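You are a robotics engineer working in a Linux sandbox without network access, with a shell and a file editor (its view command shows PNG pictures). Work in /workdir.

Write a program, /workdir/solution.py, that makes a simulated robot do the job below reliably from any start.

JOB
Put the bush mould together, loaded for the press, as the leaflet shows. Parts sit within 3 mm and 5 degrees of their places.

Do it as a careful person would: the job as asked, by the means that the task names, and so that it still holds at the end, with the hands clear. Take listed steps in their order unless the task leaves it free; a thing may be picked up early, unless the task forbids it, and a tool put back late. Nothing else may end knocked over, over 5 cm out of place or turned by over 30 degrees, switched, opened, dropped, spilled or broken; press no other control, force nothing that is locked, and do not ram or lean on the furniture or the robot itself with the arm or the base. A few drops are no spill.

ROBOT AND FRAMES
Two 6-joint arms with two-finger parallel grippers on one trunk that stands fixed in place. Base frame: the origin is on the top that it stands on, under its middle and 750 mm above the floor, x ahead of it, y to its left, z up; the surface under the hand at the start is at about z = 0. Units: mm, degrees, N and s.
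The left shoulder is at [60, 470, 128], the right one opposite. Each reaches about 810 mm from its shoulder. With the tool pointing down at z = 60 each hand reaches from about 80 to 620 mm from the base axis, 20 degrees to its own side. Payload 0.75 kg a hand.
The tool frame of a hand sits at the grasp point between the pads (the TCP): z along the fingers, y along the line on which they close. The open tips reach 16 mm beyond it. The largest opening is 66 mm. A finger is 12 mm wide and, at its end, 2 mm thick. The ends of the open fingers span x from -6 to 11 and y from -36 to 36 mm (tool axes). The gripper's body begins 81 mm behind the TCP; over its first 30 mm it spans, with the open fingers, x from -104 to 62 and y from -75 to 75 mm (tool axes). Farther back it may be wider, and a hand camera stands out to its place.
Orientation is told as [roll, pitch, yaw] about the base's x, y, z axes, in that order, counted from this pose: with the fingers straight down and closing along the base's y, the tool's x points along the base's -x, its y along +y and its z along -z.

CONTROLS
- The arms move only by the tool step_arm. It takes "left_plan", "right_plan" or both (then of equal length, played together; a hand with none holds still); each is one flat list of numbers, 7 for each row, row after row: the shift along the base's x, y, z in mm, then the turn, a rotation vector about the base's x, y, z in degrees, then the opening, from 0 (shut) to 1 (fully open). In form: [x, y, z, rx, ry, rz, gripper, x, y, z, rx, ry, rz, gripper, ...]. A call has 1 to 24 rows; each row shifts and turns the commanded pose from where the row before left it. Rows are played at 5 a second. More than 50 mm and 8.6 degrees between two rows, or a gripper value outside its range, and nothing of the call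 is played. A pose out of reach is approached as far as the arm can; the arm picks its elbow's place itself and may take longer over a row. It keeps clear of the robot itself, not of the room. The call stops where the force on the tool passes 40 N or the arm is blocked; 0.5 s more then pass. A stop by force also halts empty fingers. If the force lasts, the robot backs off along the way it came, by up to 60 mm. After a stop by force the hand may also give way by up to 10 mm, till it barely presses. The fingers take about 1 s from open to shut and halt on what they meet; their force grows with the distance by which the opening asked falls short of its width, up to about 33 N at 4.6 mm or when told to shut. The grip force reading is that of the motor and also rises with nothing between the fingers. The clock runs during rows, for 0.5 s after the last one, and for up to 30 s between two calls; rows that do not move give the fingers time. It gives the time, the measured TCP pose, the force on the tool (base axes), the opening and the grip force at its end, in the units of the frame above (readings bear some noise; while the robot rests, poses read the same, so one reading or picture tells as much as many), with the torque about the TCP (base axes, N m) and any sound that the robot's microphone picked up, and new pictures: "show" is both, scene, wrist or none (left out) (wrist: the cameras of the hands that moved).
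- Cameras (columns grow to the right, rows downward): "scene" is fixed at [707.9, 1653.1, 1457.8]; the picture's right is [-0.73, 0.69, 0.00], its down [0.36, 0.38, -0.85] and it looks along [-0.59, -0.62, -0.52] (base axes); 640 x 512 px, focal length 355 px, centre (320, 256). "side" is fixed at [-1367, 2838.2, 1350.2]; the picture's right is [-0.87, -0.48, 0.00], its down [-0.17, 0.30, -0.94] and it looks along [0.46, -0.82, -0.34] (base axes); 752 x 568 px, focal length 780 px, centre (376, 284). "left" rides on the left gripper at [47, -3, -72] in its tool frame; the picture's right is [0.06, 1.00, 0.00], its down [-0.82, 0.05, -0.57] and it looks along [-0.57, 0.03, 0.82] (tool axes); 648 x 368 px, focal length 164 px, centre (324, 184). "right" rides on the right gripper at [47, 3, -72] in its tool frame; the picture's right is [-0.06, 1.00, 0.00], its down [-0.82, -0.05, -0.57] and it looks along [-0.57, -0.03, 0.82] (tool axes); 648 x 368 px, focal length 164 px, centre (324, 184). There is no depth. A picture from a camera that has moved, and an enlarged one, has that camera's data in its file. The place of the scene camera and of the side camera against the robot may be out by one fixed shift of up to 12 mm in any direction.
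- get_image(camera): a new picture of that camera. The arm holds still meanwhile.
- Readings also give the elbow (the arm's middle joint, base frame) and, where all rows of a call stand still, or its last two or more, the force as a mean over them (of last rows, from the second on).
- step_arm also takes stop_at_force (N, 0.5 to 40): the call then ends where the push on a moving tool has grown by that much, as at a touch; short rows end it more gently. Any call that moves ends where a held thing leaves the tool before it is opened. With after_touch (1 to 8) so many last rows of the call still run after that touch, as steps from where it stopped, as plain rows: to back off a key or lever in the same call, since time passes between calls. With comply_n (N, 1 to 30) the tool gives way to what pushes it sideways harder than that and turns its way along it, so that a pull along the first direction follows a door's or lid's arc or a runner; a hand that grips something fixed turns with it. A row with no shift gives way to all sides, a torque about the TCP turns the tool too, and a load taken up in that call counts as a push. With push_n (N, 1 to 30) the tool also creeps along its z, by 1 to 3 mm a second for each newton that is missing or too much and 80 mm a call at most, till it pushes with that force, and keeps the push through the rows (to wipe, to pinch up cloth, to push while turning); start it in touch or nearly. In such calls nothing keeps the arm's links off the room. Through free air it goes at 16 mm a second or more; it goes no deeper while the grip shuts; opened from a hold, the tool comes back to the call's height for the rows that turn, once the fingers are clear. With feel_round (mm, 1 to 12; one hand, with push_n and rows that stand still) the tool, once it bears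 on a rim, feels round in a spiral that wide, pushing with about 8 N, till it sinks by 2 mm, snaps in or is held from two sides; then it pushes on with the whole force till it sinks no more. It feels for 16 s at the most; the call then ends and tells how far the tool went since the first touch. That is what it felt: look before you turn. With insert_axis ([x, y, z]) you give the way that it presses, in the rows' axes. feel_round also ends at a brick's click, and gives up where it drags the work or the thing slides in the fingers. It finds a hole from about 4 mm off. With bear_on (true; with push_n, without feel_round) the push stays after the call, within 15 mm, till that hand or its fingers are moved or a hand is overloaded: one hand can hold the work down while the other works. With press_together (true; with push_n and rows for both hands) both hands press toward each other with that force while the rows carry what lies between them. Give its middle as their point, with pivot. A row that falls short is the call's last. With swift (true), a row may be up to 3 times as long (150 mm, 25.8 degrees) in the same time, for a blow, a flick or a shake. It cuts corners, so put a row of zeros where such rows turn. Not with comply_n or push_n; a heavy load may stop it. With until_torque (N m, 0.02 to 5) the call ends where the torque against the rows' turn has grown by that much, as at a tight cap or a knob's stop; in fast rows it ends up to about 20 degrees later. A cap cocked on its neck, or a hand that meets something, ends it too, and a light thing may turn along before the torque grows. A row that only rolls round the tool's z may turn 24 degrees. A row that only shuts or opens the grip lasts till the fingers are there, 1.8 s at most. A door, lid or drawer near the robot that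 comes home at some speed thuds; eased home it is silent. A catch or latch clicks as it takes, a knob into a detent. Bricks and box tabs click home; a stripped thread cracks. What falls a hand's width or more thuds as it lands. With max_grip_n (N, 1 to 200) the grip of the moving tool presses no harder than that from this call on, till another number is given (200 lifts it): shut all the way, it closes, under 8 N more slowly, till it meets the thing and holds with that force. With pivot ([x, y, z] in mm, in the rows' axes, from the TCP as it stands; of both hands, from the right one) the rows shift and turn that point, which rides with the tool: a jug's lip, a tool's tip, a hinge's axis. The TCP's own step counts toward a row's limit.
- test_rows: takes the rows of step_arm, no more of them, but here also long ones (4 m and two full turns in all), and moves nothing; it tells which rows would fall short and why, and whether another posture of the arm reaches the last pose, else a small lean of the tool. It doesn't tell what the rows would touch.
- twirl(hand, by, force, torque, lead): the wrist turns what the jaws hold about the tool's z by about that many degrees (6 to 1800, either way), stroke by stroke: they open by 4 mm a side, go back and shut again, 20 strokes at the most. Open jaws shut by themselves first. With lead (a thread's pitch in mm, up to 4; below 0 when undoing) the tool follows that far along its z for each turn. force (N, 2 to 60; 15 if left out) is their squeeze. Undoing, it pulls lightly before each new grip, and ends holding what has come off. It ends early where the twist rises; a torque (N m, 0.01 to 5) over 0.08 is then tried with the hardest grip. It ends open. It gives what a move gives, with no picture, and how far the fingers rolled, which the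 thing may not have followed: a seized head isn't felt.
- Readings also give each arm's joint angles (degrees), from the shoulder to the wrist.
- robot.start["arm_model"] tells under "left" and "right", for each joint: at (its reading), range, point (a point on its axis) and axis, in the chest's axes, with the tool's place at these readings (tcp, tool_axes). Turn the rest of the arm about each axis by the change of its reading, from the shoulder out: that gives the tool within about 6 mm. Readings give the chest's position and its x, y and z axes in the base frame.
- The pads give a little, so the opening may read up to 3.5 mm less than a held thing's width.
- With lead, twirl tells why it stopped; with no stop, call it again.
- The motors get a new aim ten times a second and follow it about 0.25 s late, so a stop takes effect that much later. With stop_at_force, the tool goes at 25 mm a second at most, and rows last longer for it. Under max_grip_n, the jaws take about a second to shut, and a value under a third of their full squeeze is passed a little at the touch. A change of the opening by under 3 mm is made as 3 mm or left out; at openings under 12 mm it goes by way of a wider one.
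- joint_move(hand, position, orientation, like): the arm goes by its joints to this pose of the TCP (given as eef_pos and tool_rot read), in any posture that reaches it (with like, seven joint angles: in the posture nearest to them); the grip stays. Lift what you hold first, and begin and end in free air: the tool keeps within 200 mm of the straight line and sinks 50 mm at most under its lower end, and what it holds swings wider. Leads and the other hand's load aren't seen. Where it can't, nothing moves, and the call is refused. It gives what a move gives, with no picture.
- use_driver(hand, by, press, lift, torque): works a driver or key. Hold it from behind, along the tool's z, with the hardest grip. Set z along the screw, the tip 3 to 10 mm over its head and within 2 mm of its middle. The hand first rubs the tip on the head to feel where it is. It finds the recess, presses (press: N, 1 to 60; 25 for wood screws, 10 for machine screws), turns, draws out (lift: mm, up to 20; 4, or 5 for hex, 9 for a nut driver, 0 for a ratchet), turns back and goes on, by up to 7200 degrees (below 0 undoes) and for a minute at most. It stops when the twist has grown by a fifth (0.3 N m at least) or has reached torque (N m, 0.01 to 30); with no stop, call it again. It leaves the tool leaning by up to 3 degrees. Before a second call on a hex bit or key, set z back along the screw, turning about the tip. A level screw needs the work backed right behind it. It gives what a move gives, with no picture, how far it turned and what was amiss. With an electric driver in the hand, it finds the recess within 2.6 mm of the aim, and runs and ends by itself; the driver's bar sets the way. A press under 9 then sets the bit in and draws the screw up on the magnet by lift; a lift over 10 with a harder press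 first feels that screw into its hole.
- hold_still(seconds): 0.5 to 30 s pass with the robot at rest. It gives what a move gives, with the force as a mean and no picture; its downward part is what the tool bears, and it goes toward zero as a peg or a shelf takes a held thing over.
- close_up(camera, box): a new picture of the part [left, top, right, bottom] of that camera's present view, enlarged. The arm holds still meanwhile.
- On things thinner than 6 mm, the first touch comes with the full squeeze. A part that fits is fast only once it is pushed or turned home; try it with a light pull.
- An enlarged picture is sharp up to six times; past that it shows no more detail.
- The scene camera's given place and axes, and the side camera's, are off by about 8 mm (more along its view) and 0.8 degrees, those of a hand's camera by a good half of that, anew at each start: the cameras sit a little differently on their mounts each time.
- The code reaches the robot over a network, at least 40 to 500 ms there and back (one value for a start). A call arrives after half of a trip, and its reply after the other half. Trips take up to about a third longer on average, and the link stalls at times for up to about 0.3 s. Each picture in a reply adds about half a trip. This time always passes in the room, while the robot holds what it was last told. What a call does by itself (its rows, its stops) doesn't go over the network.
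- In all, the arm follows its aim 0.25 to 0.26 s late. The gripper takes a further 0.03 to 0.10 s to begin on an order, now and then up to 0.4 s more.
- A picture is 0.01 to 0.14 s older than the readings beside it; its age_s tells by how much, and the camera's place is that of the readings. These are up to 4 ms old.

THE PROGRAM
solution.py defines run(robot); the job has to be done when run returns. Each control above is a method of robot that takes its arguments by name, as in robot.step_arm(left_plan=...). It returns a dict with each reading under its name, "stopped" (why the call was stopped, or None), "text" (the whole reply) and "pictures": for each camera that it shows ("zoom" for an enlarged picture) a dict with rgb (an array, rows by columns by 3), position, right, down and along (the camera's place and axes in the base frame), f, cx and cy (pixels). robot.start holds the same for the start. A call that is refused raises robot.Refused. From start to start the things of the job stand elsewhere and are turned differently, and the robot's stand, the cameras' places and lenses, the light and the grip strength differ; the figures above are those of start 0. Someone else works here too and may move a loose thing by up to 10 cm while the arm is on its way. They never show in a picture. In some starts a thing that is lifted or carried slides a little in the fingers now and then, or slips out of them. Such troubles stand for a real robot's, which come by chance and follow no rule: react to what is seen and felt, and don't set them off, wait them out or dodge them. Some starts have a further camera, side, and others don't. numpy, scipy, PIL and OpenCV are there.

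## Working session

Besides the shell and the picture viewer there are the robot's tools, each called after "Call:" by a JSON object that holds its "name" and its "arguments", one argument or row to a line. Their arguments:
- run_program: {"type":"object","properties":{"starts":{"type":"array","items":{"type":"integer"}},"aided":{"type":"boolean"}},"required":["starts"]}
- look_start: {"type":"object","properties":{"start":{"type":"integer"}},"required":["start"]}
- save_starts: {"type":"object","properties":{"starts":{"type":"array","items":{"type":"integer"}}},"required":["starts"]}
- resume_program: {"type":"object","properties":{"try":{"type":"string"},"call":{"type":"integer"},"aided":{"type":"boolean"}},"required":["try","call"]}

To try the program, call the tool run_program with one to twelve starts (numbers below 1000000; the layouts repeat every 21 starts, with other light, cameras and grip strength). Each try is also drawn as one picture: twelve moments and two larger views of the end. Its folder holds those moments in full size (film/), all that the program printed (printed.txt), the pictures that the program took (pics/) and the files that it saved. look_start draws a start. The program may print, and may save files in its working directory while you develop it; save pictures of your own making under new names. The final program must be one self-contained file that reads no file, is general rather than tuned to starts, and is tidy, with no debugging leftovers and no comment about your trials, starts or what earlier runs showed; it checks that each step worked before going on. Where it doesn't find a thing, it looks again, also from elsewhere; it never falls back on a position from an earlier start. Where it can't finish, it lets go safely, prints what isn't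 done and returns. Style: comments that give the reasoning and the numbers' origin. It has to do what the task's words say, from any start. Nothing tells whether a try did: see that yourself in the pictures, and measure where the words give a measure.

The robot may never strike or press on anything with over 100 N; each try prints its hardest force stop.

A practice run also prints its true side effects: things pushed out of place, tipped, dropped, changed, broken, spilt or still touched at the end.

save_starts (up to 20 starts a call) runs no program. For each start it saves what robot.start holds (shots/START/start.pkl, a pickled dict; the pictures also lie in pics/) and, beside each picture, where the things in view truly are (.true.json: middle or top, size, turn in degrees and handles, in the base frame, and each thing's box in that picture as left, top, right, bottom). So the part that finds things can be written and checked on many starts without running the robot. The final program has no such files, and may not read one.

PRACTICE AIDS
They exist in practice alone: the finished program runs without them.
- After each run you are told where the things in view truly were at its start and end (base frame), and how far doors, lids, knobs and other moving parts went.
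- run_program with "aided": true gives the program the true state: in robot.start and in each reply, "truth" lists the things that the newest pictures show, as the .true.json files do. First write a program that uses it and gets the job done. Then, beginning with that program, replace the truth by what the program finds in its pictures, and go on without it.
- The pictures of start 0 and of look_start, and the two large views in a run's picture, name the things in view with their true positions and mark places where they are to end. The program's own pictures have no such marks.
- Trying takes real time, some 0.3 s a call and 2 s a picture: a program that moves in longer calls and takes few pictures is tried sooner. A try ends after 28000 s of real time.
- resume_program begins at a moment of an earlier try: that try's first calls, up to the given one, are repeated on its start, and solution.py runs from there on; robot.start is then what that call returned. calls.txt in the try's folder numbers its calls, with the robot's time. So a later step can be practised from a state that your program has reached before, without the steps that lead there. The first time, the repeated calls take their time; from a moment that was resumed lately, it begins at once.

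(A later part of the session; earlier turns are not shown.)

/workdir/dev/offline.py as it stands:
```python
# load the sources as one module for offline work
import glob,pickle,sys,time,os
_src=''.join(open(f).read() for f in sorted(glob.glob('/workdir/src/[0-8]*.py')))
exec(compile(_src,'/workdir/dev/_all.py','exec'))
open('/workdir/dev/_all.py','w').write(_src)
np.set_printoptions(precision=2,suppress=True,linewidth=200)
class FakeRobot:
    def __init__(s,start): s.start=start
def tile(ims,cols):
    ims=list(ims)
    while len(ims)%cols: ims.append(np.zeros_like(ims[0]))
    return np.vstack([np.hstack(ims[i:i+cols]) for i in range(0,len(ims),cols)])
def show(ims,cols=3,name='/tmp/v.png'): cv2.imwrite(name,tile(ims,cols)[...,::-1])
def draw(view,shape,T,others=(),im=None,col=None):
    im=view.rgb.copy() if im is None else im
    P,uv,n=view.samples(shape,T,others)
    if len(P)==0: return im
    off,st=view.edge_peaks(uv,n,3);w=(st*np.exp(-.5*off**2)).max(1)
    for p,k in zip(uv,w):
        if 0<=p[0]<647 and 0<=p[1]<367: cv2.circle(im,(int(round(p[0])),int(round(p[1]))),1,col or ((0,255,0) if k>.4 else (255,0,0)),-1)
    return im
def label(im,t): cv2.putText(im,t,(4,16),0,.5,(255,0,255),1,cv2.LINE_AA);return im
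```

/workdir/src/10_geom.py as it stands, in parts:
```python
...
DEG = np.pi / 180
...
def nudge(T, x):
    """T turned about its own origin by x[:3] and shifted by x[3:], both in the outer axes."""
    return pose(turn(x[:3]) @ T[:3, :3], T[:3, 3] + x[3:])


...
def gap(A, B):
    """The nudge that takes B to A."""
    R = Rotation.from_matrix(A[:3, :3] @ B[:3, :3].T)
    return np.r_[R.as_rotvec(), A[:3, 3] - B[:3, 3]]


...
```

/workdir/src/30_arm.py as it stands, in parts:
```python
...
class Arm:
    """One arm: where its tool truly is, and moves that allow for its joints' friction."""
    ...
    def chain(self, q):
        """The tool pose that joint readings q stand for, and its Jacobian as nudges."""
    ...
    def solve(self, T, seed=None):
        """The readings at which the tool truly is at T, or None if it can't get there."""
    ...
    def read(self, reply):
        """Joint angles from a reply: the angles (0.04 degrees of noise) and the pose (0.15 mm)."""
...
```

Call:
{"name": "run_program", "arguments": {
  "starts": [0,2],
  "aided": true
}}

```text
start 0: the program ran to its end; ended at 429 s after 233 calls; force stops 0; side effects: none; picture: runs/008_start0/film.png
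truly, at the start (base frame, mm): mould base middle [268.0, -50.0, 12.0], turned -80.0 degrees; guide pin middle [410.0, 88.0, 50.0], turned -94.0 degrees; guide pin middle [396.0, -119.0, 50.0], turned -94.0 degrees; core pin middle [470.0, -133.0, 20.0], turned -92.0 degrees; inner tube middle [340.0, 299.0, 12.0], turned -71.0 degrees; outer shell middle [485.0, 271.0, 12.0], turned -179.0 degrees; inner tube middle [297.0, 267.0, 12.0], turned -11.0 degrees; outer shell middle [276.0, 205.0, 12.0], turned 104.0 degrees; core pin middle [139.0, -224.0, 20.0], turned 111.0 degrees; inner tube middle [245.0, 309.0, 12.0], turned 106.0 degrees; outer shell middle [151.0, 333.0, 12.0], turned 77.0 degrees; cavity plate middle [136.0, -80.0, 12.0], turned -77.0 degrees; pot plate middle [337.0, -285.0, 10.0], turned -90.0 degrees; rubber charge middle [354.0, 251.0, 6.0], turned 177.0 degrees; rubber charge middle [366.0, 162.0, 6.0], turned -98.0 degrees; plunger plate middle [439.0, -367.0, 11.0], turned 101.0 degrees
truly, at the end (base frame, mm): mould base middle [268.0, -50.0, 12.0], turned -80.0 degrees; guide pin middle [410.0, 88.0, 50.0], turned -94.0 degrees; guide pin middle [396.0, -119.0, 50.0], turned -94.0 degrees; inner tube middle [340.0, 299.0, 12.0], turned -71.0 degrees; outer shell middle [485.0, 271.0, 12.0], turned -179.0 degrees; core pin middle [460.0, -8.0, 20.0], turned 69.0 degrees; inner tube middle [297.0, 267.0, 12.0], turned -11.0 degrees; outer shell middle [276.0, 205.0, 12.0], turned 104.0 degrees; inner tube middle [245.0, 309.0, 12.0], turned 106.0 degrees; outer shell middle [151.0, 333.0, 12.0], turned 77.0 degrees; cavity plate middle [136.0, -80.0, 12.0], turned -77.0 degrees; pot plate middle [337.0, -285.0, 10.0], turned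 -90.0 degrees; rubber charge middle [354.0, 251.0, 6.0], turned 177.0 degrees; rubber charge middle [366.0, 162.0, 6.0], turned -98.0 degrees; plunger plate middle [439.0, -367.0, 11.0], turned 101.0 degrees; set button middle [235.0, 357.0, 6.0], turned -40.0 degrees
 [220.0, 90.0, 24.0], 'yaw': -80.0, 'tilt': 0, 'foot_top_z': [0.0, 24.0]}]
[ 1.16  0.27 -0.31 -1.62 -1.04  0.79  0.01  0.19 -0.63  3.54 -1.95  1.39 -0.05  0.18 -0.1  -1.32  1.8   0.68] [[ 0.32  0.14  0.96 -0.43 -1.44  0.52]
 [ 0.05  0.23  0.56  0.04  0.21  0.04]]
[-1.56 -0.01 -0.47  3.85  3.35 -0.44 -0.64  0.01  0.11 -1.28 -5.66 -2.22  0.43  0.29 -0.12  1.32 -1.8  -0.6 ] [[ 0.11  0.44  0.13 -0.58 -0.42  0.32]
 [ 0.27  0.52  0.6   0.3   0.17  0.15]]
t 108.59507083892822 66
mould base miss [ 0.55 -1.11  0.53  3.58  3.68  8.34]
mould base miss [ 0.97  1.11 -0.25  0.14  1.75  1.29]
mould base miss [ 1.15 -1.82 -0.52  1.45  1.43  3.65]
mould base miss [ -2.28   0.21  -1.65   6.95   1.44 -14.61]
settle [-0.15 -0.67 -1.14] 6
cavity plate miss [0.56 0.46 0.46 2.25 6.77 9.65]
cavity plate miss [ 0.67  0.61  0.19  0.81 -1.36 -3.72]
cavity plate miss [-1.2  -0.2   1.6  -4.02 -0.52  0.2 ]
cavity plate miss [-0.16  0.32  0.14  1.38  2.08 -7.03]
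settle [ 0.9   0.95 -1.49] 6
pot plate miss [-0.35 -0.08  0.17 -1.05  2.25  6.  ]
pot plate miss [ 1.22 -0.64 -0.4   2.05 -1.74  0.4 ]
pot plate miss [-0.78  0.7   1.17 -2.07  3.85 -3.08]
settle [0.9  1.04 1.82] 6
plunger plate miss [0.28 0.19 0.87 2.26 4.71 5.17]
plunger plate miss [ 0.89 -0.82 -0.37  2.44 -0.48  1.13]
plunger plate miss [-1.01  0.63  1.37 -0.81  4.33 -0.86]
plunger plate miss [-0.47  0.14 -0.57  0.78 -1.15 -7.23]
settle [-0.38  2.23  2.16] 6
guide pin miss [-0.48 -0.88  0.    2.8  -1.17  8.34]
guide pin miss [-1.07 -2.34  0.47  6.56  0.22  6.98]
guide pin miss [ 0.57  1.51  1.15  2.41  0.1  -3.61]
guide pin miss [ 0.3  -0.44  0.79 -1.79  2.85 -3.33]
settle [-0.86  0.33 -1.45] 6
core pin miss [-0.74  0.17  1.16  0.39  4.45  0.38]
core pin miss [ 1.76  0.46 -0.14  2.67  1.87 -0.82]
core pin miss [-1.45  0.67  1.93 -6.69  0.99 -3.43]
settle [ -5.19 -26.91 -38.72] 6
inner tube miss [-1.2  -0.78 -1.05 -0.52 -6.57  4.51]
inner tube miss [-0.38 -1.63  0.53  1.34 -0.12 -0.79]
inner tube miss [1.07 1.47 1.76 4.   2.61 2.06]
settle [-1.9  -0.6  -1.17] 6
outer shell miss [-0.6  -0.24 -0.86  2.53 -2.95  5.36]
outer shell miss [-0.99 -1.09  0.99  1.58 -2.06  1.09]
outer shell miss [ 1.55  1.14  1.03  4.2   3.17 -0.76]
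settle [ 0.04  0.83 -0.53] 6
rubber charge miss [-0.43  0.06 -0.84  1.8  -1.6   3.46]
rubber charge miss [-0.54 -1.78  0.41 -0.01 -2.73  1.75]
rubber charge miss [ 1.1   1.38  1.89  5.14  4.76 -1.51]
rubber charge miss [ 0.55 -0.42  0.5   0.09 -1.27 -2.55]
settle [-0.39  0.82 -0.09] 6
t 327.1577355861664 233

start 2: the program ran to its end; ended at 370 s after 205 calls; force stops 0; side effects: none; picture: runs/008_start2/film.png
truly, at the start (base frame, mm): mould base middle [297.0, -41.0, 12.0], turned -95.0 degrees; guide pin middle [440.0, 102.0, 50.0], turned -91.0 degrees; guide pin middle [436.0, -106.0, 50.0], turned -91.0 degrees; core pin middle [243.0, 169.0, 20.0], turned 121.0 degrees; inner tube middle [165.0, 200.0, 12.0], turned 11.0 degrees; outer shell middle [150.0, -29.0, 12.0], turned 110.0 degrees; core pin middle [218.0, -17.0, 20.0], turned 61.0 degrees; inner tube middle [172.0, 315.0, 12.0], turned 89.0 degrees; outer shell middle [59.0, 184.0, 12.0], turned -143.0 degrees; core pin middle [424.0, -160.0, 20.0], turned 92.0 degrees; inner tube middle [207.0, 81.0, 12.0], turned 15.0 degrees; outer shell middle [439.0, 193.0, 12.0], turned 89.0 degrees; cavity plate middle [171.0, -194.0, 12.0], turned -79.0 degrees; pot plate middle [327.0, -310.0, 10.0], turned -113.0 degrees; rubber charge middle [506.0, 193.0, 6.0], turned -140.0 degrees; rubber charge middle [303.0, 176.0, 6.0], turned -97.0 degrees
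truly, at the end (base frame, mm): mould base middle [297.0, -41.0, 12.0], turned -95.0 degrees; guide pin middle [440.0, 102.0, 50.0], turned -91.0 degrees; guide pin middle [436.0, -106.0, 50.0], turned -91.0 degrees; core pin middle [243.0, 169.0, 20.0], turned 121.0 degrees; inner tube middle [165.0, 200.0, 12.0], turned 11.0 degrees; outer shell middle [150.0, -29.0, 12.0], turned 110.0 degrees; core pin middle [218.0, -17.0, 20.0], turned 61.0 degrees; inner tube middle [172.0, 315.0, 12.0], turned 89.0 degrees; outer shell middle [59.0, 184.0, 12.0], turned -143.0 degrees; core pin middle [424.0, -160.0, 20.0], turned 92.0 degrees; inner tube middle [207.0, 81.0, 12.0], turned 15.0 degrees; outer shell middle [439.0, 193.0, 12.0], turned 89.0 degrees; cavity plate middle [171.0, -194.0, 12.0], turned -79.0 degrees; pot plate middle [327.0, -310.0, 10.0], turned -113.0 degrees; rubber charge middle [506.0, 193.0, 6.0], turned -140.0 degrees; rubber charge middle [303.0, 176.0, 6.0], turned -97.0 degrees
[2.4 1.6 1.1 1.2 2.3 3.  2.4 2.1 1.2 1.8 2.4 1.4 1.  2.  0.8 0.8 0.8 1. ]
t 75.78553009033203 41 [299.49 -35.37  12.  ] 85.96472901787168 [{'name': 'mould base', 'centre': [297.0, -41.0, 12.0], 'size': [220.0, 90.0, 24.0], 'yaw': -95.0, 'tilt': 0, 'foot_top_z': [0.0, 24.0]}]
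[-0.96  0.02 -0.07 -0.    2.41  1.44 -0.03 -0.11  0.1  -0.1  -0.65  2.63 -0.37  0.22  0.08  0.47  0.83 -0.16] [[ 0.44  0.21  0.5  -0.62 -0.84  0.88]
 [ 0.04  0.23  0.38  0.04  0.28  0.07]]
[-0.04  0.45 -0.44  2.75 -2.27 -0.23  0.17 -0.11  0.2  -7.1  -7.24  2.39 -0.03 -0.34 -0.   -0.47 -0.83 -0.11] [[ 0.08  0.69  0.13 -0.15 -0.57 -0.03]
 [ 0.3   0.56  0.63  0.11  0.14  0.14]]
t 99.86780071258545 67
mould base miss [ 0.6  -0.86  0.21 -0.59  1.8   7.2 ]
mould base miss [ 0.03  0.93 -0.58  1.83  0.9   1.17]
mould base miss [ 0.27 -1.92 -0.29 -0.09 -0.07 -0.76]
mould base miss [-1.19  0.24 -0.44  2.15  0.65 -3.93]
settle [ 0.09 -0.16  0.06] 4
cavity plate miss [ 0.69 -0.08  1.01 -2.41  2.25  1.59]
cavity plate miss [-1.12  1.29 -0.67  0.57 -1.91 -3.38]
cavity plate miss [ 0.75 -1.69  0.66 -3.12  1.48  0.51]
settle [0.61 1.24 0.47] 6
pot plate miss [ 0.52 -0.41  0.65  4.48  1.2   1.14]
pot plate miss [ 0.93  1.19 -1.04  1.07 -2.14 -0.82]
pot plate miss [-0.55 -1.19 -0.07 -0.99  0.99 -1.2 ]
settle [ 0.02 -0.85  1.15] 6
guide pin miss [ 0.99 -0.91  1.04  4.27 -0.53  8.09]
guide pin miss [ 0.64  1.05 -0.34  0.47  1.22  0.52]
guide pin miss [ 0.12 -1.24 -0.24 -2.37  1.33 -0.41]
guide pin miss [-0.84  0.62 -0.63  2.93  2.05 -3.94]
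settle [-0.28  0.16 -0.84] 4
core pin miss [-0.62 -1.03 -0.27  1.7  -2.25  3.83]
core pin miss [-1.38 -1.57  0.16  1.63 -2.45  3.17]
core pin miss [ 1.68  1.05  1.77  4.06  2.64 -1.56]
core pin miss [ 0.41 -0.88  0.67  0.93  0.52 -3.44]
settle [-0.07  0.59 -0.05] 6
inner tube miss [-0.02  0.32 -1.04 -2.41 -0.84  0.9 ]
inner tube miss [-1.78 -1.17  0.29 -0.87 -3.47  1.04]
inner tube miss [ 1.87  0.46  1.1   4.08  2.34 -0.16]
settle [ 0.55  1.75 -1.47] 6
outer shell miss [ 0.51  0.48  1.11 -6.87  1.33  7.18]
outer shell miss [-0.38  1.72 -0.57 -0.57  0.55 -2.73]
outer shell miss [ 0.99 -1.43 -0.21 -4.04  0.53  0.34]
outer shell miss [-1.56 -0.09 -0.73  1.1   2.32 -3.34]
settle [ 0.85 -0.04  0.45] 6
rubber charge miss [ 0.42 -1.72  2.32 -3.79 -6.03  0.72]
rubber charge miss [ 0.56  0.5  -0.45 -3.06 -3.38 -0.75]
rubber charge miss [-1.06 -0.99  0.13  0.85 -1.03  1.49]
rubber charge miss [ 0.14  1.03 -0.81 -0.59 -1.69 -1.83]
settle [0.29 0.1  0.88] 6
t 283.4286587238312 205
```

```bash
cd /workdir && cat >> dev/offline.py <<'E'
def unpack(r):
    if r.get('pictures'):
        r['pictures']={k:dict(v,rgb=cv2.imdecode(v['rgb'],1)) for k,v in r['pictures'].items()}
    return r
def load(run,pics=True):
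    f=open(glob.glob(f'/workdir/runs/{run}*/log.pkl')[0] if '/' not in run else run,'rb');start=unpack(pickle.load(f));log=[]
    while True:
        try: n,kw,r,tag=pickle.load(f)
        except Exception: break
        log.append((n,kw,unpack(r) if pics else r,tag))
    return start,log
E
cat > dev/an11.py <<'E'
from offline import *
def extract(run,name):
    start,log=load(run,False);a=Arm(FakeRobot(start),name);aim=a.aim.copy();out=[]
    for i,(n,kw,r,tag) in enumerate(log):
        if n=='step_arm' and name+'_plan' in kw:
            rows=np.reshape(kw[name+'_plan'],(-1,7));aims=[]
            for w in rows: aim=nudge(aim,np.r_[w[3:6]*DEG,w[:3]]);aims.append(aim)
            a.read(r);out.append((i,aims,a.q.copy(),r,tag))
    return a,out
def ik(a,T,q):
    for _ in range(6):
        now,J=a.chain(q);q=q+np.linalg.solve(J,gap(T,now))
    return q
if __name__=='__main__':
  for run,name in(('008_start2','left'),('008_start0','right')):
    a,out=extract(run,name);print(run,name);pc=None;pt=0
    for i,aims,q,r,tag in out[:75]:
        c=ik(a,aims[-1],q)
        print(i,len(aims),'%.1f'%r['time_s'],tag[:6],'q',(q/DEG).round(0),'dc',((c-pc)/DEG).round(2) if pc is not None else '','lag',(c-q)/DEG, r['text'].split('\n')[-1][:80] if 'short' in r['text'] or 'reach' in r['text'] else '');pc=c
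E
python3 dev/an11.py; head -30 runs/008_start0/printed.txt | cut -c1-200
```

```text
008_start2 left
0 13 3.3  q [ 35. -30. 118.   1.  91.  35.] dc  lag [ 0.25  0.12  0.79 -0.42 -1.06  0.39] 
2 15 10.1  q [64. 20. 66. -1. 94. 65.] dc [ 29.48  50.74 -54.63  -0.81   5.17  29.55] lag [ 0.01  0.81 -1.09 -0.02  0.53  0.05] 
6 7 13.4  q [63. 29. 60. -0. 89. 67.] dc [-1.29  8.24 -5.75  0.58 -5.73  2.87] lag [-0.13  0.76 -1.25  0.26  0.28  0.13] 
8 16 18.0  q [65. 27. 69.  1. 72. -3.] dc [  2.07  -3.39   9.67   0.21 -17.57 -69.95] lag [ 0.51 -1.24 -0.07 -0.98 -0.38  0.75] 
10 17 22.6  q [ 69.  31.  55.  -1.  93. -79.] dc [  3.79   3.86 -11.51  -1.56  18.27 -76.06] lag [ 0.43 -1.13  1.94 -0.9  -2.54  0.28] 
12 15 26.8  q [ 53.  18.  85.  25.  57. -59.] dc [-15.53 -13.81  28.5   25.41 -34.52  20.52] lag [ 0.57 -1.71  0.82 -0.99 -1.82  0.94] 
14 24 32.8  q [ 85.   6.  94. -32.  57.  63.] dc [ 31.69 -10.42   8.45 -56.92   1.98 121.77] lag [ 0.16 -0.6  -0.26 -0.61  0.3   0.71] 
15 1 33.6  q [ 85.   6.  94. -32.  57.  63.] dc [ 0. -0.  0. -0. -0.  0.] lag [ 0.16 -0.58 -0.26 -0.61  0.29  0.71] 
17 16 38.0  q [65.  3. 93.  0. 63. -3.] dc [-19.78  -3.46  -1.24  32.23   4.61 -65.7 ] lag [ 0.39 -0.87 -0.2  -1.06 -0.46  0.79] 
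20 15 42.6  q [ 36. -30. 118.  -1.  88.  34.] dc [-29.23 -31.83  26.17  -0.75  25.11  37.25] lag [ 0.41  0.1   0.88 -0.52 -0.56  0.95] 
41 13 93.5 survey q [ 86. -16. 113.  -2.  81.  84.] dc [49.4  14.34 -6.29  0.64 -7.01 48.32] lag [-0.53  0.68 -0.2   0.88 -0.88 -0.52] 
44 10 96.4 survey q [ 59.  -7. 104.  -0.  81.  57.] dc [-26.52   8.89  -9.06   1.15   0.59 -27.1 ] lag [-0.33  1.02 -0.64  0.37 -0.14 -0.44] 
47 10 99.3 survey q [42. 10. 83. -0. 85. 39.] dc [-16.88  17.59 -21.69  -0.89   4.25 -16.9 ] lag [ 0.01  0.91 -1.06 -0.3   0.47  0.11] 
50 9 101.9 survey q [ 49.   2.  98. -21.  63.  52.] dc [  7.07  -9.18  15.3  -20.4  -22.12  13.16] lag [ 0.21 -0.22 -0.51 -0.34  0.27  0.64] 
53 12 105.2 survey q [ 37. -29. 118.   0.  89.  34.] dc [-12.07 -30.96  21.19  20.8   25.39 -17.87] lag [ 0.43  0.41  0.53 -0.32 -0.25  0.78] 
143 13 245.9 core p q [ 59.   6. 103.   0.  71.  -2.] dc [ 22.69  35.68 -16.51  -0.79 -18.38 -35.75] lag [ 0.7   0.86 -0.77 -1.09 -0.63  0.92] 
145 22 251.1 core p q [ 42.  -2. 117.  27.  63. -90.] dc [-17.64  -9.32  15.93  27.35  -9.45 -89.3 ] lag [ 0.6  -0.06  0.95 -0.15 -2.26  0.31] 
147 24 256.8 core p q [ 70. -10. 119. -15.  65.  47.] dc [ 28.15  -6.98   1.62 -42.39   3.94 137.82] lag [ 0.13  0.19  0.06 -0.47 -0.51  0.66] 
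148 12 259.8 core p q [ 79.  -6. 120. -29.  59.  90.] dc [  8.52   4.98   0.49 -12.69  -5.34  41.86] lag [-0.37  1.22 -0.41  0.37 -0.27 -0.19] 
150 22 265.0 core p q [ 57. -48. 160.  10.  16. -13.] dc [-20.78 -42.04  40.68  31.85 -44.51 -94.99] lag [ 1.57  1.61  0.24 -7.11 -1.78  7.81] 
152 2 266.1 core p q [ 58. -50. 157.   3.  20.  -6.] dc [ 1.4  -2.92 -3.94 -6.22  4.82  6.48] lag [ 1.6   0.69 -0.27 -6.42 -1.04  6.98] 
153 2 267.1 core p q [ 58. -51. 158.   2.  20.  -5.] dc [ 0.44 -0.    1.4  -1.11  0.12  1.14] lag [ 1.6   1.02  0.35 -6.33 -1.03  6.84] 
154 2 268.1 core p q [ 59. -50. 158.   0.  21.  -2.] dc [-0.    1.07  0.01 -0.14  0.01  0.16] lag [ 1.01  1.46  0.36 -4.37 -1.23  4.68] 
155 2 269.0 core p q [ 58. -50. 158.   4.  21.  -6.] dc [-0.79 -0.85  0.01  1.78 -0.84 -1.87] lag [ 1.45  0.61  0.38 -6.09 -1.94  6.8 ] 
156 2 270.0 core p q [ 59. -50. 158.   1.  20.  -4.] dc [ 0.57 -0.29  0.02 -1.07 -0.07  1.22] lag [ 1.18  0.8   0.38 -4.87 -1.72  5.43] 
157 2 271.0 core p q [ 58. -50. 158.   5.  20.  -7.] dc [-0.22  0.81  0.    0.51  0.85 -0.51] lag [ 1.9   1.35  0.32 -7.55 -0.83  8.32] 
158 16 274.8 core p q [ 39. -28. 119.  -7.  87.  42.] dc [-20.71  21.42 -39.51  -4.19  67.34  41.05] lag [-0.37  1.   -0.42 -0.13 -0.03  0.27] 
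159 18 279.0 inner  q [ 69.  -6. 116.  -1.  68.  -1.] dc [ 30.84  22.35  -3.13   5.6  -19.45 -42.42] lag [ 0.57  0.99 -0.58 -0.94 -0.61  0.64] 
161 22 284.2 inner  q [ 46. -13. 128.  26.  65. -96.] dc [-23.5   -8.34  13.38  27.65  -4.86 -95.38] lag [ 0.27 -0.01  1.05 -0.06 -2.58  0.1 ] 
163 24 289.8 inner  q [ 82. -21. 130. -13.  67.  44.] dc [ 35.85  -6.99   1.7  -40.16   4.14 140.78] lag [ 0.22  0.56  0.19 -0.71 -0.57  0.77] 
164 13 293.0 inner  q [ 95. -16. 131. -29.  62.  95.] dc [ 12.55   4.88   0.61 -14.03  -5.39  49.61] lag [-0.62  0.97  0.05  0.46 -0.79 -0.69] 
166 9 295.6 inner  q [ 71. -74. 162.  -4.  40.   3.] dc [ -31.33  -60.17   32.1    34.95  -20.94 -105.61] lag [ -7.82  -1.21   1.05  10.4    0.43 -13.73] head pan, tilt: [0.0, 62.3]
167 2 296.6 inner  q [ 67. -76. 163.   3.  40.  -5.] dc [-5.45 -1.46  0.97  7.25  1.26 -9.47] lag [ -9.19  -1.14   1.07  11.12   1.42 -15.41] 
168 2 297.6 inner  q [ 64. -75. 163.   7.  41. -10.] dc [-2.68  1.85  0.03  2.84  0.84 -4.45] lag [ -8.64  -0.44   1.02  10.19   1.54 -14.57] 
169 2 298.6 inner  q [ 64. -76. 162.   5.  41. -10.] dc [-0.02 -1.94 -1.34 -0.82  0.2  -0.1 ] lag [ -8.98  -1.16   0.37  10.79   1.24 -14.74] 
170 2 299.7 inner  q [ 65. -76. 163.   5.  40.  -9.] dc [-0.25  0.89  1.31  0.88 -0.87 -0.14] lag [ -9.84  -0.37   1.04  11.84   1.18 -16.29] 
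171 2 300.6 inner  q [ 62. -76. 163.   9.  41. -13.] dc [-0.7   0.03  0.    1.03  0.72 -1.17] lag [ -8.    -0.26   0.92   8.99   1.77 -12.97] 
172 19 305.1 inner  q [ 31. -29. 119.   9.  90.  24.] dc [-25.09  47.28 -45.07  -9.18  46.99  47.57] lag [-1.43 -0.05  0.37  0.28 -0.8  -2.8 ] 
189 13 341.3 rubber q [49. 11. 96.  1. 72. -6.] dc [ 19.83  39.52 -22.59  -7.45 -18.93 -29.62] lag [-0.55 -0.24  0.48  0.16 -1.43 -2.08] 
191 21 346.2 rubber q [ 32.   0. 112.  27.  62. -91.] dc [-17.24 -10.03  16.19  26.33  -9.43 -85.67] lag [-0.69  0.15  0.63  0.61 -0.95 -2.39] 
193 24 351.9 rubber q [ 61.  -5. 112. -14.  68.  45.] dc [ 29.17  -6.49   0.96 -42.28   5.82 138.22] lag [-0.35 -1.24  1.19 -0.32 -1.46 -1.14] 
194 12 354.9 rubber q [ 70.   0. 113. -27.  64.  87.] dc [  8.8    5.76   0.29 -12.69  -5.27  41.82] lag [-0.37 -0.38  1.19 -0.61 -1.94 -1.23] 
196 22 360.1 rubber q [ 51. -48. 161.  -5.  14.   3.] dc [-20.07 -47.24  47.5   29.89 -48.82 -93.08] lag [-1.9   0.48  0.84  7.2  -1.69 -9.51] 
198 2 361.1 rubber q [ 49. -50. 157.   5.  20.  -8.] dc [-1.02 -2.57 -3.96  4.24  6.47 -4.47] lag [-0.83 -0.42  0.23  1.93 -1.06 -3.49] 
199 2 362.1 rubber q [ 51. -49. 157.  -0.  21.  -2.] dc [ 1.21  1.04 -0.24 -3.01  0.03  3.43] lag [-1.53  0.13  0.47  4.2  -1.54 -6.37] 
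200 2 363.1 rubber q [ 51. -50. 157.   1.  20.  -3.] dc [-0.82 -0.99  0.72  1.3  -0.94 -1.56] lag [-1.63 -0.45  1.16  4.43 -1.68 -6.2 ] 
201 2 364.1 rubber q [ 50. -49. 157.   2.  20.  -4.] dc [-0.3   0.65  0.2   0.83  0.52 -0.69] lag [-1.68  0.01  1.22  4.24 -1.29 -6.3 ] 
202 2 365.1 rubber q [ 50. -50. 157.   1.  20.  -4.] dc [-0.05 -0.64  0.05 -0.    0.18 -0.16] lag [-1.73 -0.43  1.08  4.44 -1.3  -6.66] 
203 2 366.1 rubber q [ 50. -49. 157.   2.  20.  -4.] dc [-0.05  0.54 -0.77  0.14  0.   -0.29] lag [-1.75 -0.08  0.38  4.28 -1.27 -6.57] 
204 16 369.9 rubber q [ 37. -29. 119.   3.  87.  31.] dc [-13.08  20.68 -38.25  -2.76  67.35  39.29] lag [-1.08 -0.2   0.57  0.12 -0.93 -2.25] 
008_start0 right
1 12 7.1  q [ 35. -29. 118.   0.  91.  35.] dc  lag [ 0.09 -0.18  0.8  -0.16 -0.66  0.29] 
20 15 48.9  q [64. 20. 66. -0. 95. 64.] dc [ 29.29  50.55 -54.71  -0.29   5.59  29.42] lag [-0.02  0.66 -1.22  0.14  0.74  0.07] 
24 24 57.4  q [ 68.  13.  87.  -2.  81. -65.] dc [   3.88   -9.91   23.3    -2.42  -15.63 -128.82] lag [ 0.4  -1.42  0.91 -0.91 -1.59  0.22] 
25 2 58.4  q [ 68.  13.  87.  -2.  81. -65.] dc [-0.  0. -0.  0.  0.  0.] lag [ 0.39 -1.4   0.9  -0.89 -1.57  0.21] 
27 16 64.9  q [67.  8. 96. -4. 61.  2.] dc [ -1.19  -3.56   8.1   -2.68 -19.16  68.1 ] lag [ 0.11 -0.7   0.16 -1.1  -0.64  1.34] 
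29 17 70.5  q [64. 10. 89. -6. 78. 81.] dc [-3.56  2.9  -7.51 -0.05 17.29 76.42] lag [-0.45  0.51 -0.9   0.5   0.23 -0.31] 
31 13 75.6  q [ 82.   2. 107. -32.  52.  65.] dc [ 18.45  -8.62  18.2  -27.05 -25.58 -14.9 ] lag [ 0.07 -0.59 -0.13 -0.15 -0.07  0.09] 
33 24 82.4  q [ 42.  -8. 112.  30.  59. -69.] dc [ -39.54  -11.      5.93   61.74    4.89 -134.5 ] lag [ 0.25 -1.03  0.81 -0.32 -1.44  0.2 ] 
34 2 83.4  q [ 42.  -8. 112.  30.  59. -69.] dc [ 0.  0. -0. -0.  0.  0.] lag [ 0.29 -0.99  0.75 -0.34 -1.42  0.19] 
36 17 89.3  q [ 68. -14. 113.  -5.  58.   3.] dc [ 25.95  -5.67   0.89 -35.22   0.43  73.68] lag [ 0.61 -0.59  0.53 -1.12 -0.63  1.46] 
39 17 95.3  q [ 39. -29. 119.  -5.  86.  38.] dc [-29.63 -14.5    6.3    1.06  28.46  33.87] lag [-0.16 -0.08  0.73 -0.19 -0.25  0.45] 
53 13 116.1 survey q [ 87. -15. 113.  -5.  80.  85.] dc [47.68 14.85 -7.58  0.46 -6.3  46.92] lag [-0.18  0.64 -0.57  0.61 -0.55 -0.11] 
56 10 119.3 survey q [ 60.  -7. 104.  -4.  79.  59.] dc [-26.48   8.2   -8.76   0.61   0.02 -26.4 ] lag [-0.27  1.06 -1.22  0.16  0.5  -0.16] 
59 10 122.5 survey q [43. 11. 82. -5. 85. 42.] dc [-16.76  17.55 -21.84  -0.87   5.01 -16.83] lag [ 0.07  0.25 -0.15 -0.18 -0.11  0.26] 
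62 9 125.6 survey q [ 50.   2.  98. -24.  62.  54.] dc [  7.12  -9.82  16.74 -20.15 -22.42  13.01] lag [ 0.34 -0.61 -0.05 -0.55  0.07  0.85] 
65 12 129.2 survey q [ 38. -29. 118.  -4.  87.  37.] dc [-11.81 -30.77  20.83  20.44  24.52 -17.57] lag [ 0.26 -0.01  0.79 -0.04 -0.4   0.57] 
66 16 133.1 mould  q [66. 28. 72. -4. 79.  2.] dc [ 28.04  57.48 -48.26   0.05  -8.04 -35.67] lag [ 0.53  0.7  -1.56 -0.81  0.34  0.27] 
70 21 138.8 mould  q [ 81.  16.  92. -32.  66.  85.] dc [ 14.5  -11.53  20.95 -26.95 -13.4   83.14] lag [ 0.03  0.5  -0.1   0.22 -0.37  0.26] 
74 24 145.2 mould  q [ 56.  10.  93.  13.  70. -54.] dc [ -24.64   -6.99    1.23   43.81    3.65 -138.73] lag [ 0.36 -0.6   0.06 -0.69 -1.18  0.51] 
75 10 147.9 mould  q [ 51.  16.  92.  22.  66. -82.] dc [ -5.04   5.37   0.25   9.04  -5.28 -28.44] lag [ 0.24 -0.66  0.84 -0.44 -2.42  0.17] 
79 24 153.4 mould  q [ 67. -23. 147.  -2.   2.  -1.] dc [ 16.02 -35.55  53.79 -45.91 -64.79 103.73] lag [  0.33   2.69   0.28 -22.65  -2.66  22.98] chest axes: [[1.0, 0.0, 0.0], [0.0, 1.0, 0.0], [0.0, 0.0, 1.0]]
83 2 155.4 mould  q [ 67. -22. 143. -21.   6.  18.] dc [ 0.15  0.41 -4.4  -5.81  5.47  6.04] lag [ 0.1   2.42 -0.5  -9.33 -1.79  9.36] 
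84 2 156.5 mould  q [ 68. -23. 144. -21.   7.  18.] dc [-0.31 -1.51  1.75  6.3   0.06 -6.36] lag [-0.33  1.74  0.5  -2.65 -2.24  2.87] 
85 2 157.6 mould  q [ 67. -23. 144. -17.   6.  14.] dc [-0.35  1.31  0.    4.06 -0.93 -3.97] lag [-0.15  2.58  0.23 -3.27 -2.35  3.53] 
86 2 158.6 mould  q [ 67. -22. 144. -16.   6.  13.] dc [ 0.53  0.13 -1.17  2.13  0.65 -2.07] lag [ 0.39  2.35 -0.54 -1.84 -2.09  1.95] 
87 2 159.7 mould  q [ 67. -23. 144. -13.   6.  11.] dc [ 0.18 -0.88  0.94  1.41  0.02 -1.5 ] lag [ 0.52  1.75  0.12 -2.77 -1.97  2.82] 
88 2 160.8 mould  q [ 67. -23. 144. -13.   7.  10.] dc [ 0.12  0.72 -0.89 -0.79  0.1   0.65] lag [ 0.57  2.42 -0.38 -4.32 -2.16  4.71] 
89 18 165.1 mould  q [ 39. -27. 117.  -8.  87.  41.] dc [-29.31  -6.62 -24.57   9.4   80.18  26.92] lag [-0.12 -0.12  1.22  0.72 -2.11  0.69] 
90 17 169.2 cavity q [82. 13. 95. -5. 70.  2.] dc [ 43.6   41.85 -25.44   3.44 -15.33 -38.97] lag [ 0.09  1.63 -1.46  0.59 -0.73 -0.11] 
94 21 174.9 cavity q [ 99.   5. 107. -31.  64.  89.] dc [ 16.78  -9.3   14.54 -26.91  -8.01  87.28] lag [-0.28  1.12  0.83  0.16 -2.79  0.54] 
98 24 181.2 cavity q [ 70.  -3. 110.  12.  66. -51.] dc [ -28.29   -7.84    2.15   43.31    2.98 -140.65] lag [ 0.14  0.87 -0.01  0.3  -1.27 -0.23] 
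99 11 184.1 cavity q [ 63.   2. 111.  24.  60. -87.] dc [ -7.19   5.97   0.57  11.    -5.52 -35.96] lag [ 0.26  1.54 -0.07 -0.49 -1.32  0.27] 
103 23 190.2 cavity q [ 84. -39. 157. -18.  10.  16.] dc [ 20.08 -39.51  46.76 -38.67 -52.34 100.45] lag [-0.81  3.31  0.5   2.23 -3.66 -2.37] 
107 2 192.0 cavity q [ 84. -41. 153. -14.  14.  11.] dc [-0.73 -3.03 -3.99  5.58  4.18 -6.04] lag [-1.26  2.57 -0.03  3.83 -3.26 -3.88] 
108 2 193.1 cavity q [ 84. -40. 154. -14.  13.  12.] dc [-0.63  2.03  1.68  1.56 -0.75 -1.46] lag [-1.68  3.07  0.64  5.87 -3.48 -6.26] 
109 2 194.2 cavity q [ 83. -40. 154. -12.  13.   9.] dc [-0.31 -0.86  0.06  1.92  0.37 -2.14] lag [-1.47  2.36  0.66  5.21 -2.95 -5.58] 
110 2 195.3 cavity q [ 83. -40. 154. -10.  13.   8.] dc [ 0.65 -0.13  0.02  0.15  0.26 -0.21] lag [-0.82  2.41  0.67  3.96 -2.68 -4.19] 
111 2 196.4 cavity q [ 83. -40. 154.  -9.  14.   7.] dc [ 0.05  0.67  0.01 -1.35  0.24  1.33] lag [-0.78  2.93  0.65  1.6  -3.22 -1.78] 
112 2 197.4 cavity q [ 83. -41. 154. -10.  14.   8.] dc [ 0.04 -0.67 -0.69 -1.36 -0.77  1.48] lag [-0.78  2.93 -0.07  1.53 -3.79 -1.59] 
113 17 201.5 cavity q [ 37. -27. 118.  -3.  86.  35.] dc [-45.43  12.31 -35.34   7.04  73.62  28.84] lag [-0.01  1.16  0.65  0.77 -1.91  0.43] 
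114 11 204.4 pot pl q [ 36.   2. 109.  -4.  66.   1.] dc [ -0.4   28.58 -10.09  -1.76 -19.1  -33.84] lag [ 0.57  1.28 -0.29  0.37 -1.48  0.09] 
118 22 210.3 pot pl q [ 58.  -6. 121. -32.  64.  94.] dc [ 21.67  -9.01  13.07 -27.68  -3.84  93.18] lag [-0.01  0.55  1.23  0.24 -2.82  0.78] 
122 24 216.7 pot pl q [ 25. -14. 123.  11.  66. -48.] dc [ -33.06   -7.28    1.68   42.12    3.26 -142.21] lag [ 0.35  0.86  0.81  0.17 -1.81 -0.03] 
123 12 219.7 pot pl q [ 14. -10. 123.  24.  61. -92.] dc [-10.17   4.88   0.52  12.83  -5.54 -43.48] lag [ 1.26  1.42  0.85 -0.22 -2.49  0.78] 
127 9 223.0 pot pl q [ 43. -66. 160. -12.  33.  11.] dc [ 29.04 -56.17  37.89 -38.34 -28.98 105.91] lag [ 1.39  1.57  1.68 -2.67 -3.09  4.11] 
128 2 224.1 pot pl q [ 43. -65. 161. -14.  31.  14.] dc [ 0.39  1.09  0.81 -2.01 -0.58  2.37] lag [ 1.37  2.07  1.5  -2.56 -2.56  3.49] 
129 2 225.2 pot pl q [ 43. -65. 161. -14.  32.  13.] dc [-0.33  0.24 -1.47 -0.3   0.88  0.11] lag [ 1.65  2.14  0.8  -3.18 -2.35  4.58] 
130 2 226.3 pot pl q [ 43. -65. 161. -15.  32.  14.] dc [ 0.51  0.05  1.33 -0.5  -0.42  0.79] lag [ 1.57  2.06  1.71 -2.57 -2.69  3.97] 
131 2 227.5 pot pl q [ 43. -65. 161. -14.  32.  12.] dc [ 0.   -0.75  0.16  0.84 -0.06 -0.69] lag [ 1.94  1.4   1.87 -3.01 -2.47  4.81] 
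132 2 228.6 pot pl q [ 44. -65. 161. -16.  32.  16.] dc [ 0.31  0.7   0.15 -0.76  0.42  0.92] lag [ 1.05  2.11  1.72 -1.5  -2.84  2.52] 
133 14 232.1 pot pl q [ 40. -27. 119.  -7.  86.  40.] dc [ -5.49  36.52 -43.1   11.28  54.45  22.04] lag [-0.65  0.64  0.9   0.8  -1.97 -0.12] 
134 13 235.4 plunge q [18. 12. 96. -5. 70.  2.] dc [-22.15  39.24 -24.88   2.41 -15.44 -38.44] lag [-0.16  1.17 -0.72  0.92 -0.99 -0.28] 
138 22 241.3 plunge q [ 36.   3. 110. -32.  63.  90.] dc [ 18.51  -9.12  15.43 -27.38  -7.61  88.26] lag [-0.09  0.83  0.76  0.36 -2.21  0.48] 
142 24 247.6 plunge q [  6.  -4. 111.  12.  66. -52.] dc [ -28.98   -6.98    1.36   43.72    3.4  -141.52] lag [ 0.56  0.27  0.6   0.24 -1.34  0.17] 
143 11 250.5 plunge q [ -1.   0. 112.  24.  61. -88.] dc [ -7.4    5.11   0.35  11.11  -5.42 -36.27] lag [ 0.87  1.28  0.05 -0.42 -1.53  0.58] 
147 23 256.5 plunge q [ 20. -41. 158. -11.  10.   8.] dc [ 21.22 -40.28  46.33 -40.8  -51.81 103.11] lag [ 1.19  2.6   0.87 -6.53 -3.19  7.2 ] 
151 2 258.5 plunge q [ 20. -43. 155. -11.  14.   8.] dc [ 0.59 -2.47 -3.62 -0.72  4.74  0.77] lag [ 1.55  1.54  0.16 -6.65 -1.92  7.79] 
152 2 259.6 plunge q [ 20. -43. 155. -15.  14.  13.] dc [ 0.33 -0.06  1.47 -1.29  0.36  1.77] lag [ 1.26  1.8   1.02 -3.97 -2.15  5.03] 
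153 2 260.6 plunge q [ 20. -42. 156. -13.  15.  11.] dc [-0.65  1.19  0.11  2.17  0.01 -2.09] lag [ 0.88  2.48  0.9  -4.01 -2.46  4.91] 
154 2 261.7 plunge q [ 20. -42. 155. -13.  14.  11.] dc [ 0.01 -1.01 -0.88  0.08 -0.91 -0.26] lag [ 0.98  1.39  0.35 -3.73 -2.67  4.36] 
155 2 262.8 plunge q [ 20. -43. 155. -12.  14.  10.] dc [ 0.45 -0.3   0.82  0.23  0.7  -0.45] lag [ 1.21  1.77  1.11 -4.38 -2.27  5.53] 
156 2 263.8 plunge q [ 20. -42. 155. -15.  15.  13.] dc [-0.4   1.18  0.14 -0.62  0.09  1.14] lag [ 0.94  2.25  1.04 -2.5  -2.38  3.36] 
157 17 267.9 plunge q [ 40. -27. 119.  -9.  86.  41.] dc [ 18.6   13.67 -37.14   9.86  72.23  24.91] lag [-0.31  0.78  0.78  1.24 -1.97  0.09] 
174 18 305.7 core p q [ 75. -12. 124.  -4.  65.   3.] dc [ 35.46  16.3    4.68   3.85 -21.14 -38.72] lag [ 0.08  2.19 -0.04  0.66 -1.61 -0.31] 
176 22 311.1 core p q [102. -19. 133. -31.  67.  98.] dc [ 26.35  -7.4    9.4  -27.36   0.2   95.99] lag [-0.77  1.38  0.96 -0.14 -3.6   0.45] 
178 24 316.9 core p q [ 61. -27. 134.   9.  69. -45.] dc [ -39.86   -7.57    1.49   40.04    3.19 -143.31] lag [ 0.42  1.97  0.68  0.31 -2.23  0.07] 
179 13 320.2 core p q [ 46. -23. 135.  23.  64. -96.] dc [-14.2    4.9    0.54  14.02  -5.66 -50.83] lag [ 1.02  2.35  0.7  -0.2  -2.87  0.34] 
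181 9 323.9 core p q [ 29. -87. 162.  30.  66. -44.] dc [-28.65 -65.73  28.1   13.15   8.55  41.01] lag [-10.52   0.79   2.01   6.36   3.78 -10.93] 
182 2 325.2 core p q [ 29. -87. 163.  30.  64. -44.] dc [-9.48 -0.68  1.28  5.76  4.08 -8.32] lag [-19.96   0.75   2.31  11.7    9.8  -18.59] 
183 2 326.2 core p q [ 31. -88. 163.  31.  62. -43.] dc [-8.11 -0.04  0.28  4.58  5.85 -6.01] lag [-30.16   1.2    1.88  15.62  17.43 -26.3 ] 
184 2 327.3 core p q [ 40. -87. 163.  26.  57. -37.] dc [-22298.65   -111.89     35.36   3237.02  19512.29  10860.1 ] lag [-22337.74   -111.91     37.5    3257.61  19534.31  10828.2 ] 
185 3 328.5 core p q [ 34. -87. 163.  33.  54. -51.] dc [ 22269.18    112.15    -36.56  -3222.73 -19491.77 -10885.35] lag [-62.83   0.82   0.97  27.74  46.12 -43.25] 
186 2 329.9 core p q [ 11. -88. 163.  51.  72. -68.] dc [-12.19  -0.23  -0.1    1.3   14.35  -2.39] lag [-51.3    0.97   0.96  10.92  42.58 -28.17] 
187 24 335.2 core p q [164. -98. 121. -10. 118. 167.] dc [206.85 -16.1  -43.87 -69.75   5.37 274.74] lag [ 2.01 -4.33 -1.48  2.68  2.19 11.29] chest axes: [[1.0, 0.0, 0.0], [0.0, 1.0, 0.0], [0.0, 0.0, 1.0]]
188 2 336.3 core p q [164. -98. 121. -10. 118. 167.] dc [ 0.  0. -0.  0.  0.  0.] lag [ 2.02 -4.24 -1.41  2.6   2.19 11.17] 
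tips left 0.89 [-3.8  1.5 -1.6]
sight left 70 0 0.86 327 [ 1.3 -0.2  0.6]
sight left 0 12 0.87 305 [-1.8 -0.2  0.2]
sight left -80 0 0.85 313 [-0.4  0.6  0.1]
sight left -35 30 0.88 290 [ 0.1 -0.8  0.6]
sight left 35 35 0.79 437 [ 1.4 -0.1  0.2]
sight left 0 20 0.84 373 [ 0.  -0.5  0. ]
tips left 0.99 [ 0.1  0.2 -0.3]
tips right 0.99 [1.4 4.7 2.3]
sight right 70 0 0.93 223 [-1.9  2.7  2.4]
sight right 0 12 0.9 301 [ 1.  -2.   0.2]
sight right -80 0 0.81 380 [ 0.9 -0.2 -0.6]
sight right -35 30 0.81 416 [-0.7 -0.5 -0.5]
sight right 35 35 0.96 305 [-0.2 -0.3 -0.1]
sight right 0 20 0.86 454 [ 0.7  0.  -1.5]
tips right 0.97 [ 0.3 -0.2  0.1]
misfit [1.9 2.1 1.4 1.3 1.8 1.2 1.7 0.5 1.8 1.3 1.9 2.  1.5 2.8 0.8 1.  1.1 0.8]
t 81.78766894340515 40 [264.04 -49.8   12.  ] 99.35767215773842 [{'name': 'mould base', 'centre': [268.0, -50.0, 12.0], 'size': [220.0, 90.0, 24.0], 'yaw': -80.0, 'tilt': 0, 'foot_top_z': [0.0, 24.0]}
[ 1.16  0.27 -0.31 -1.62 -1.04  0.79  0.01  0.19 -0.63  3.54 -1.95  1.39 -0.05  0.18 -0.1  -1.32  1.8   0.68] [[ 0.32  0.14  0.96 -0.43 -1.44  0.52]
 [ 0.05  0.23  0.56  0.04  0.21  0.04]]
[-1.56 -0.01 -0.47  3.85  3.35 -0.44 -0.64  0.01  0.11 -1.28 -5.66 -2.22  0.43  0.29 -0.12  1.32 -1.8  -0.6 ] [[ 0.11  0.44  0.13 -0.58 -0.42  0.32]
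 [ 0.27  0.52  0.6   0.3   0.17  0.15]]
t 108.59507083892822 66
mould base miss [ 0.55 -1.11  0.53  3.58  3.68  8.34]
mould base miss [ 0.97  1.11 -0.25  0.14  1.75  1.29]
mould base miss [ 1.15 -1.82 -0.52  1.45  1.43  3.65]
mould base miss [ -2.28   0.21  -1.65   6.95   1.44 -14.61]
settle [-0.15 -0.67 -1.14] 6
cavity plate miss [0.56 0.46 0.46 2.25 6.77 9.65]
cavity plate miss [ 0.67  0.61  0.19  0.81 -1.36 -3.72]
```

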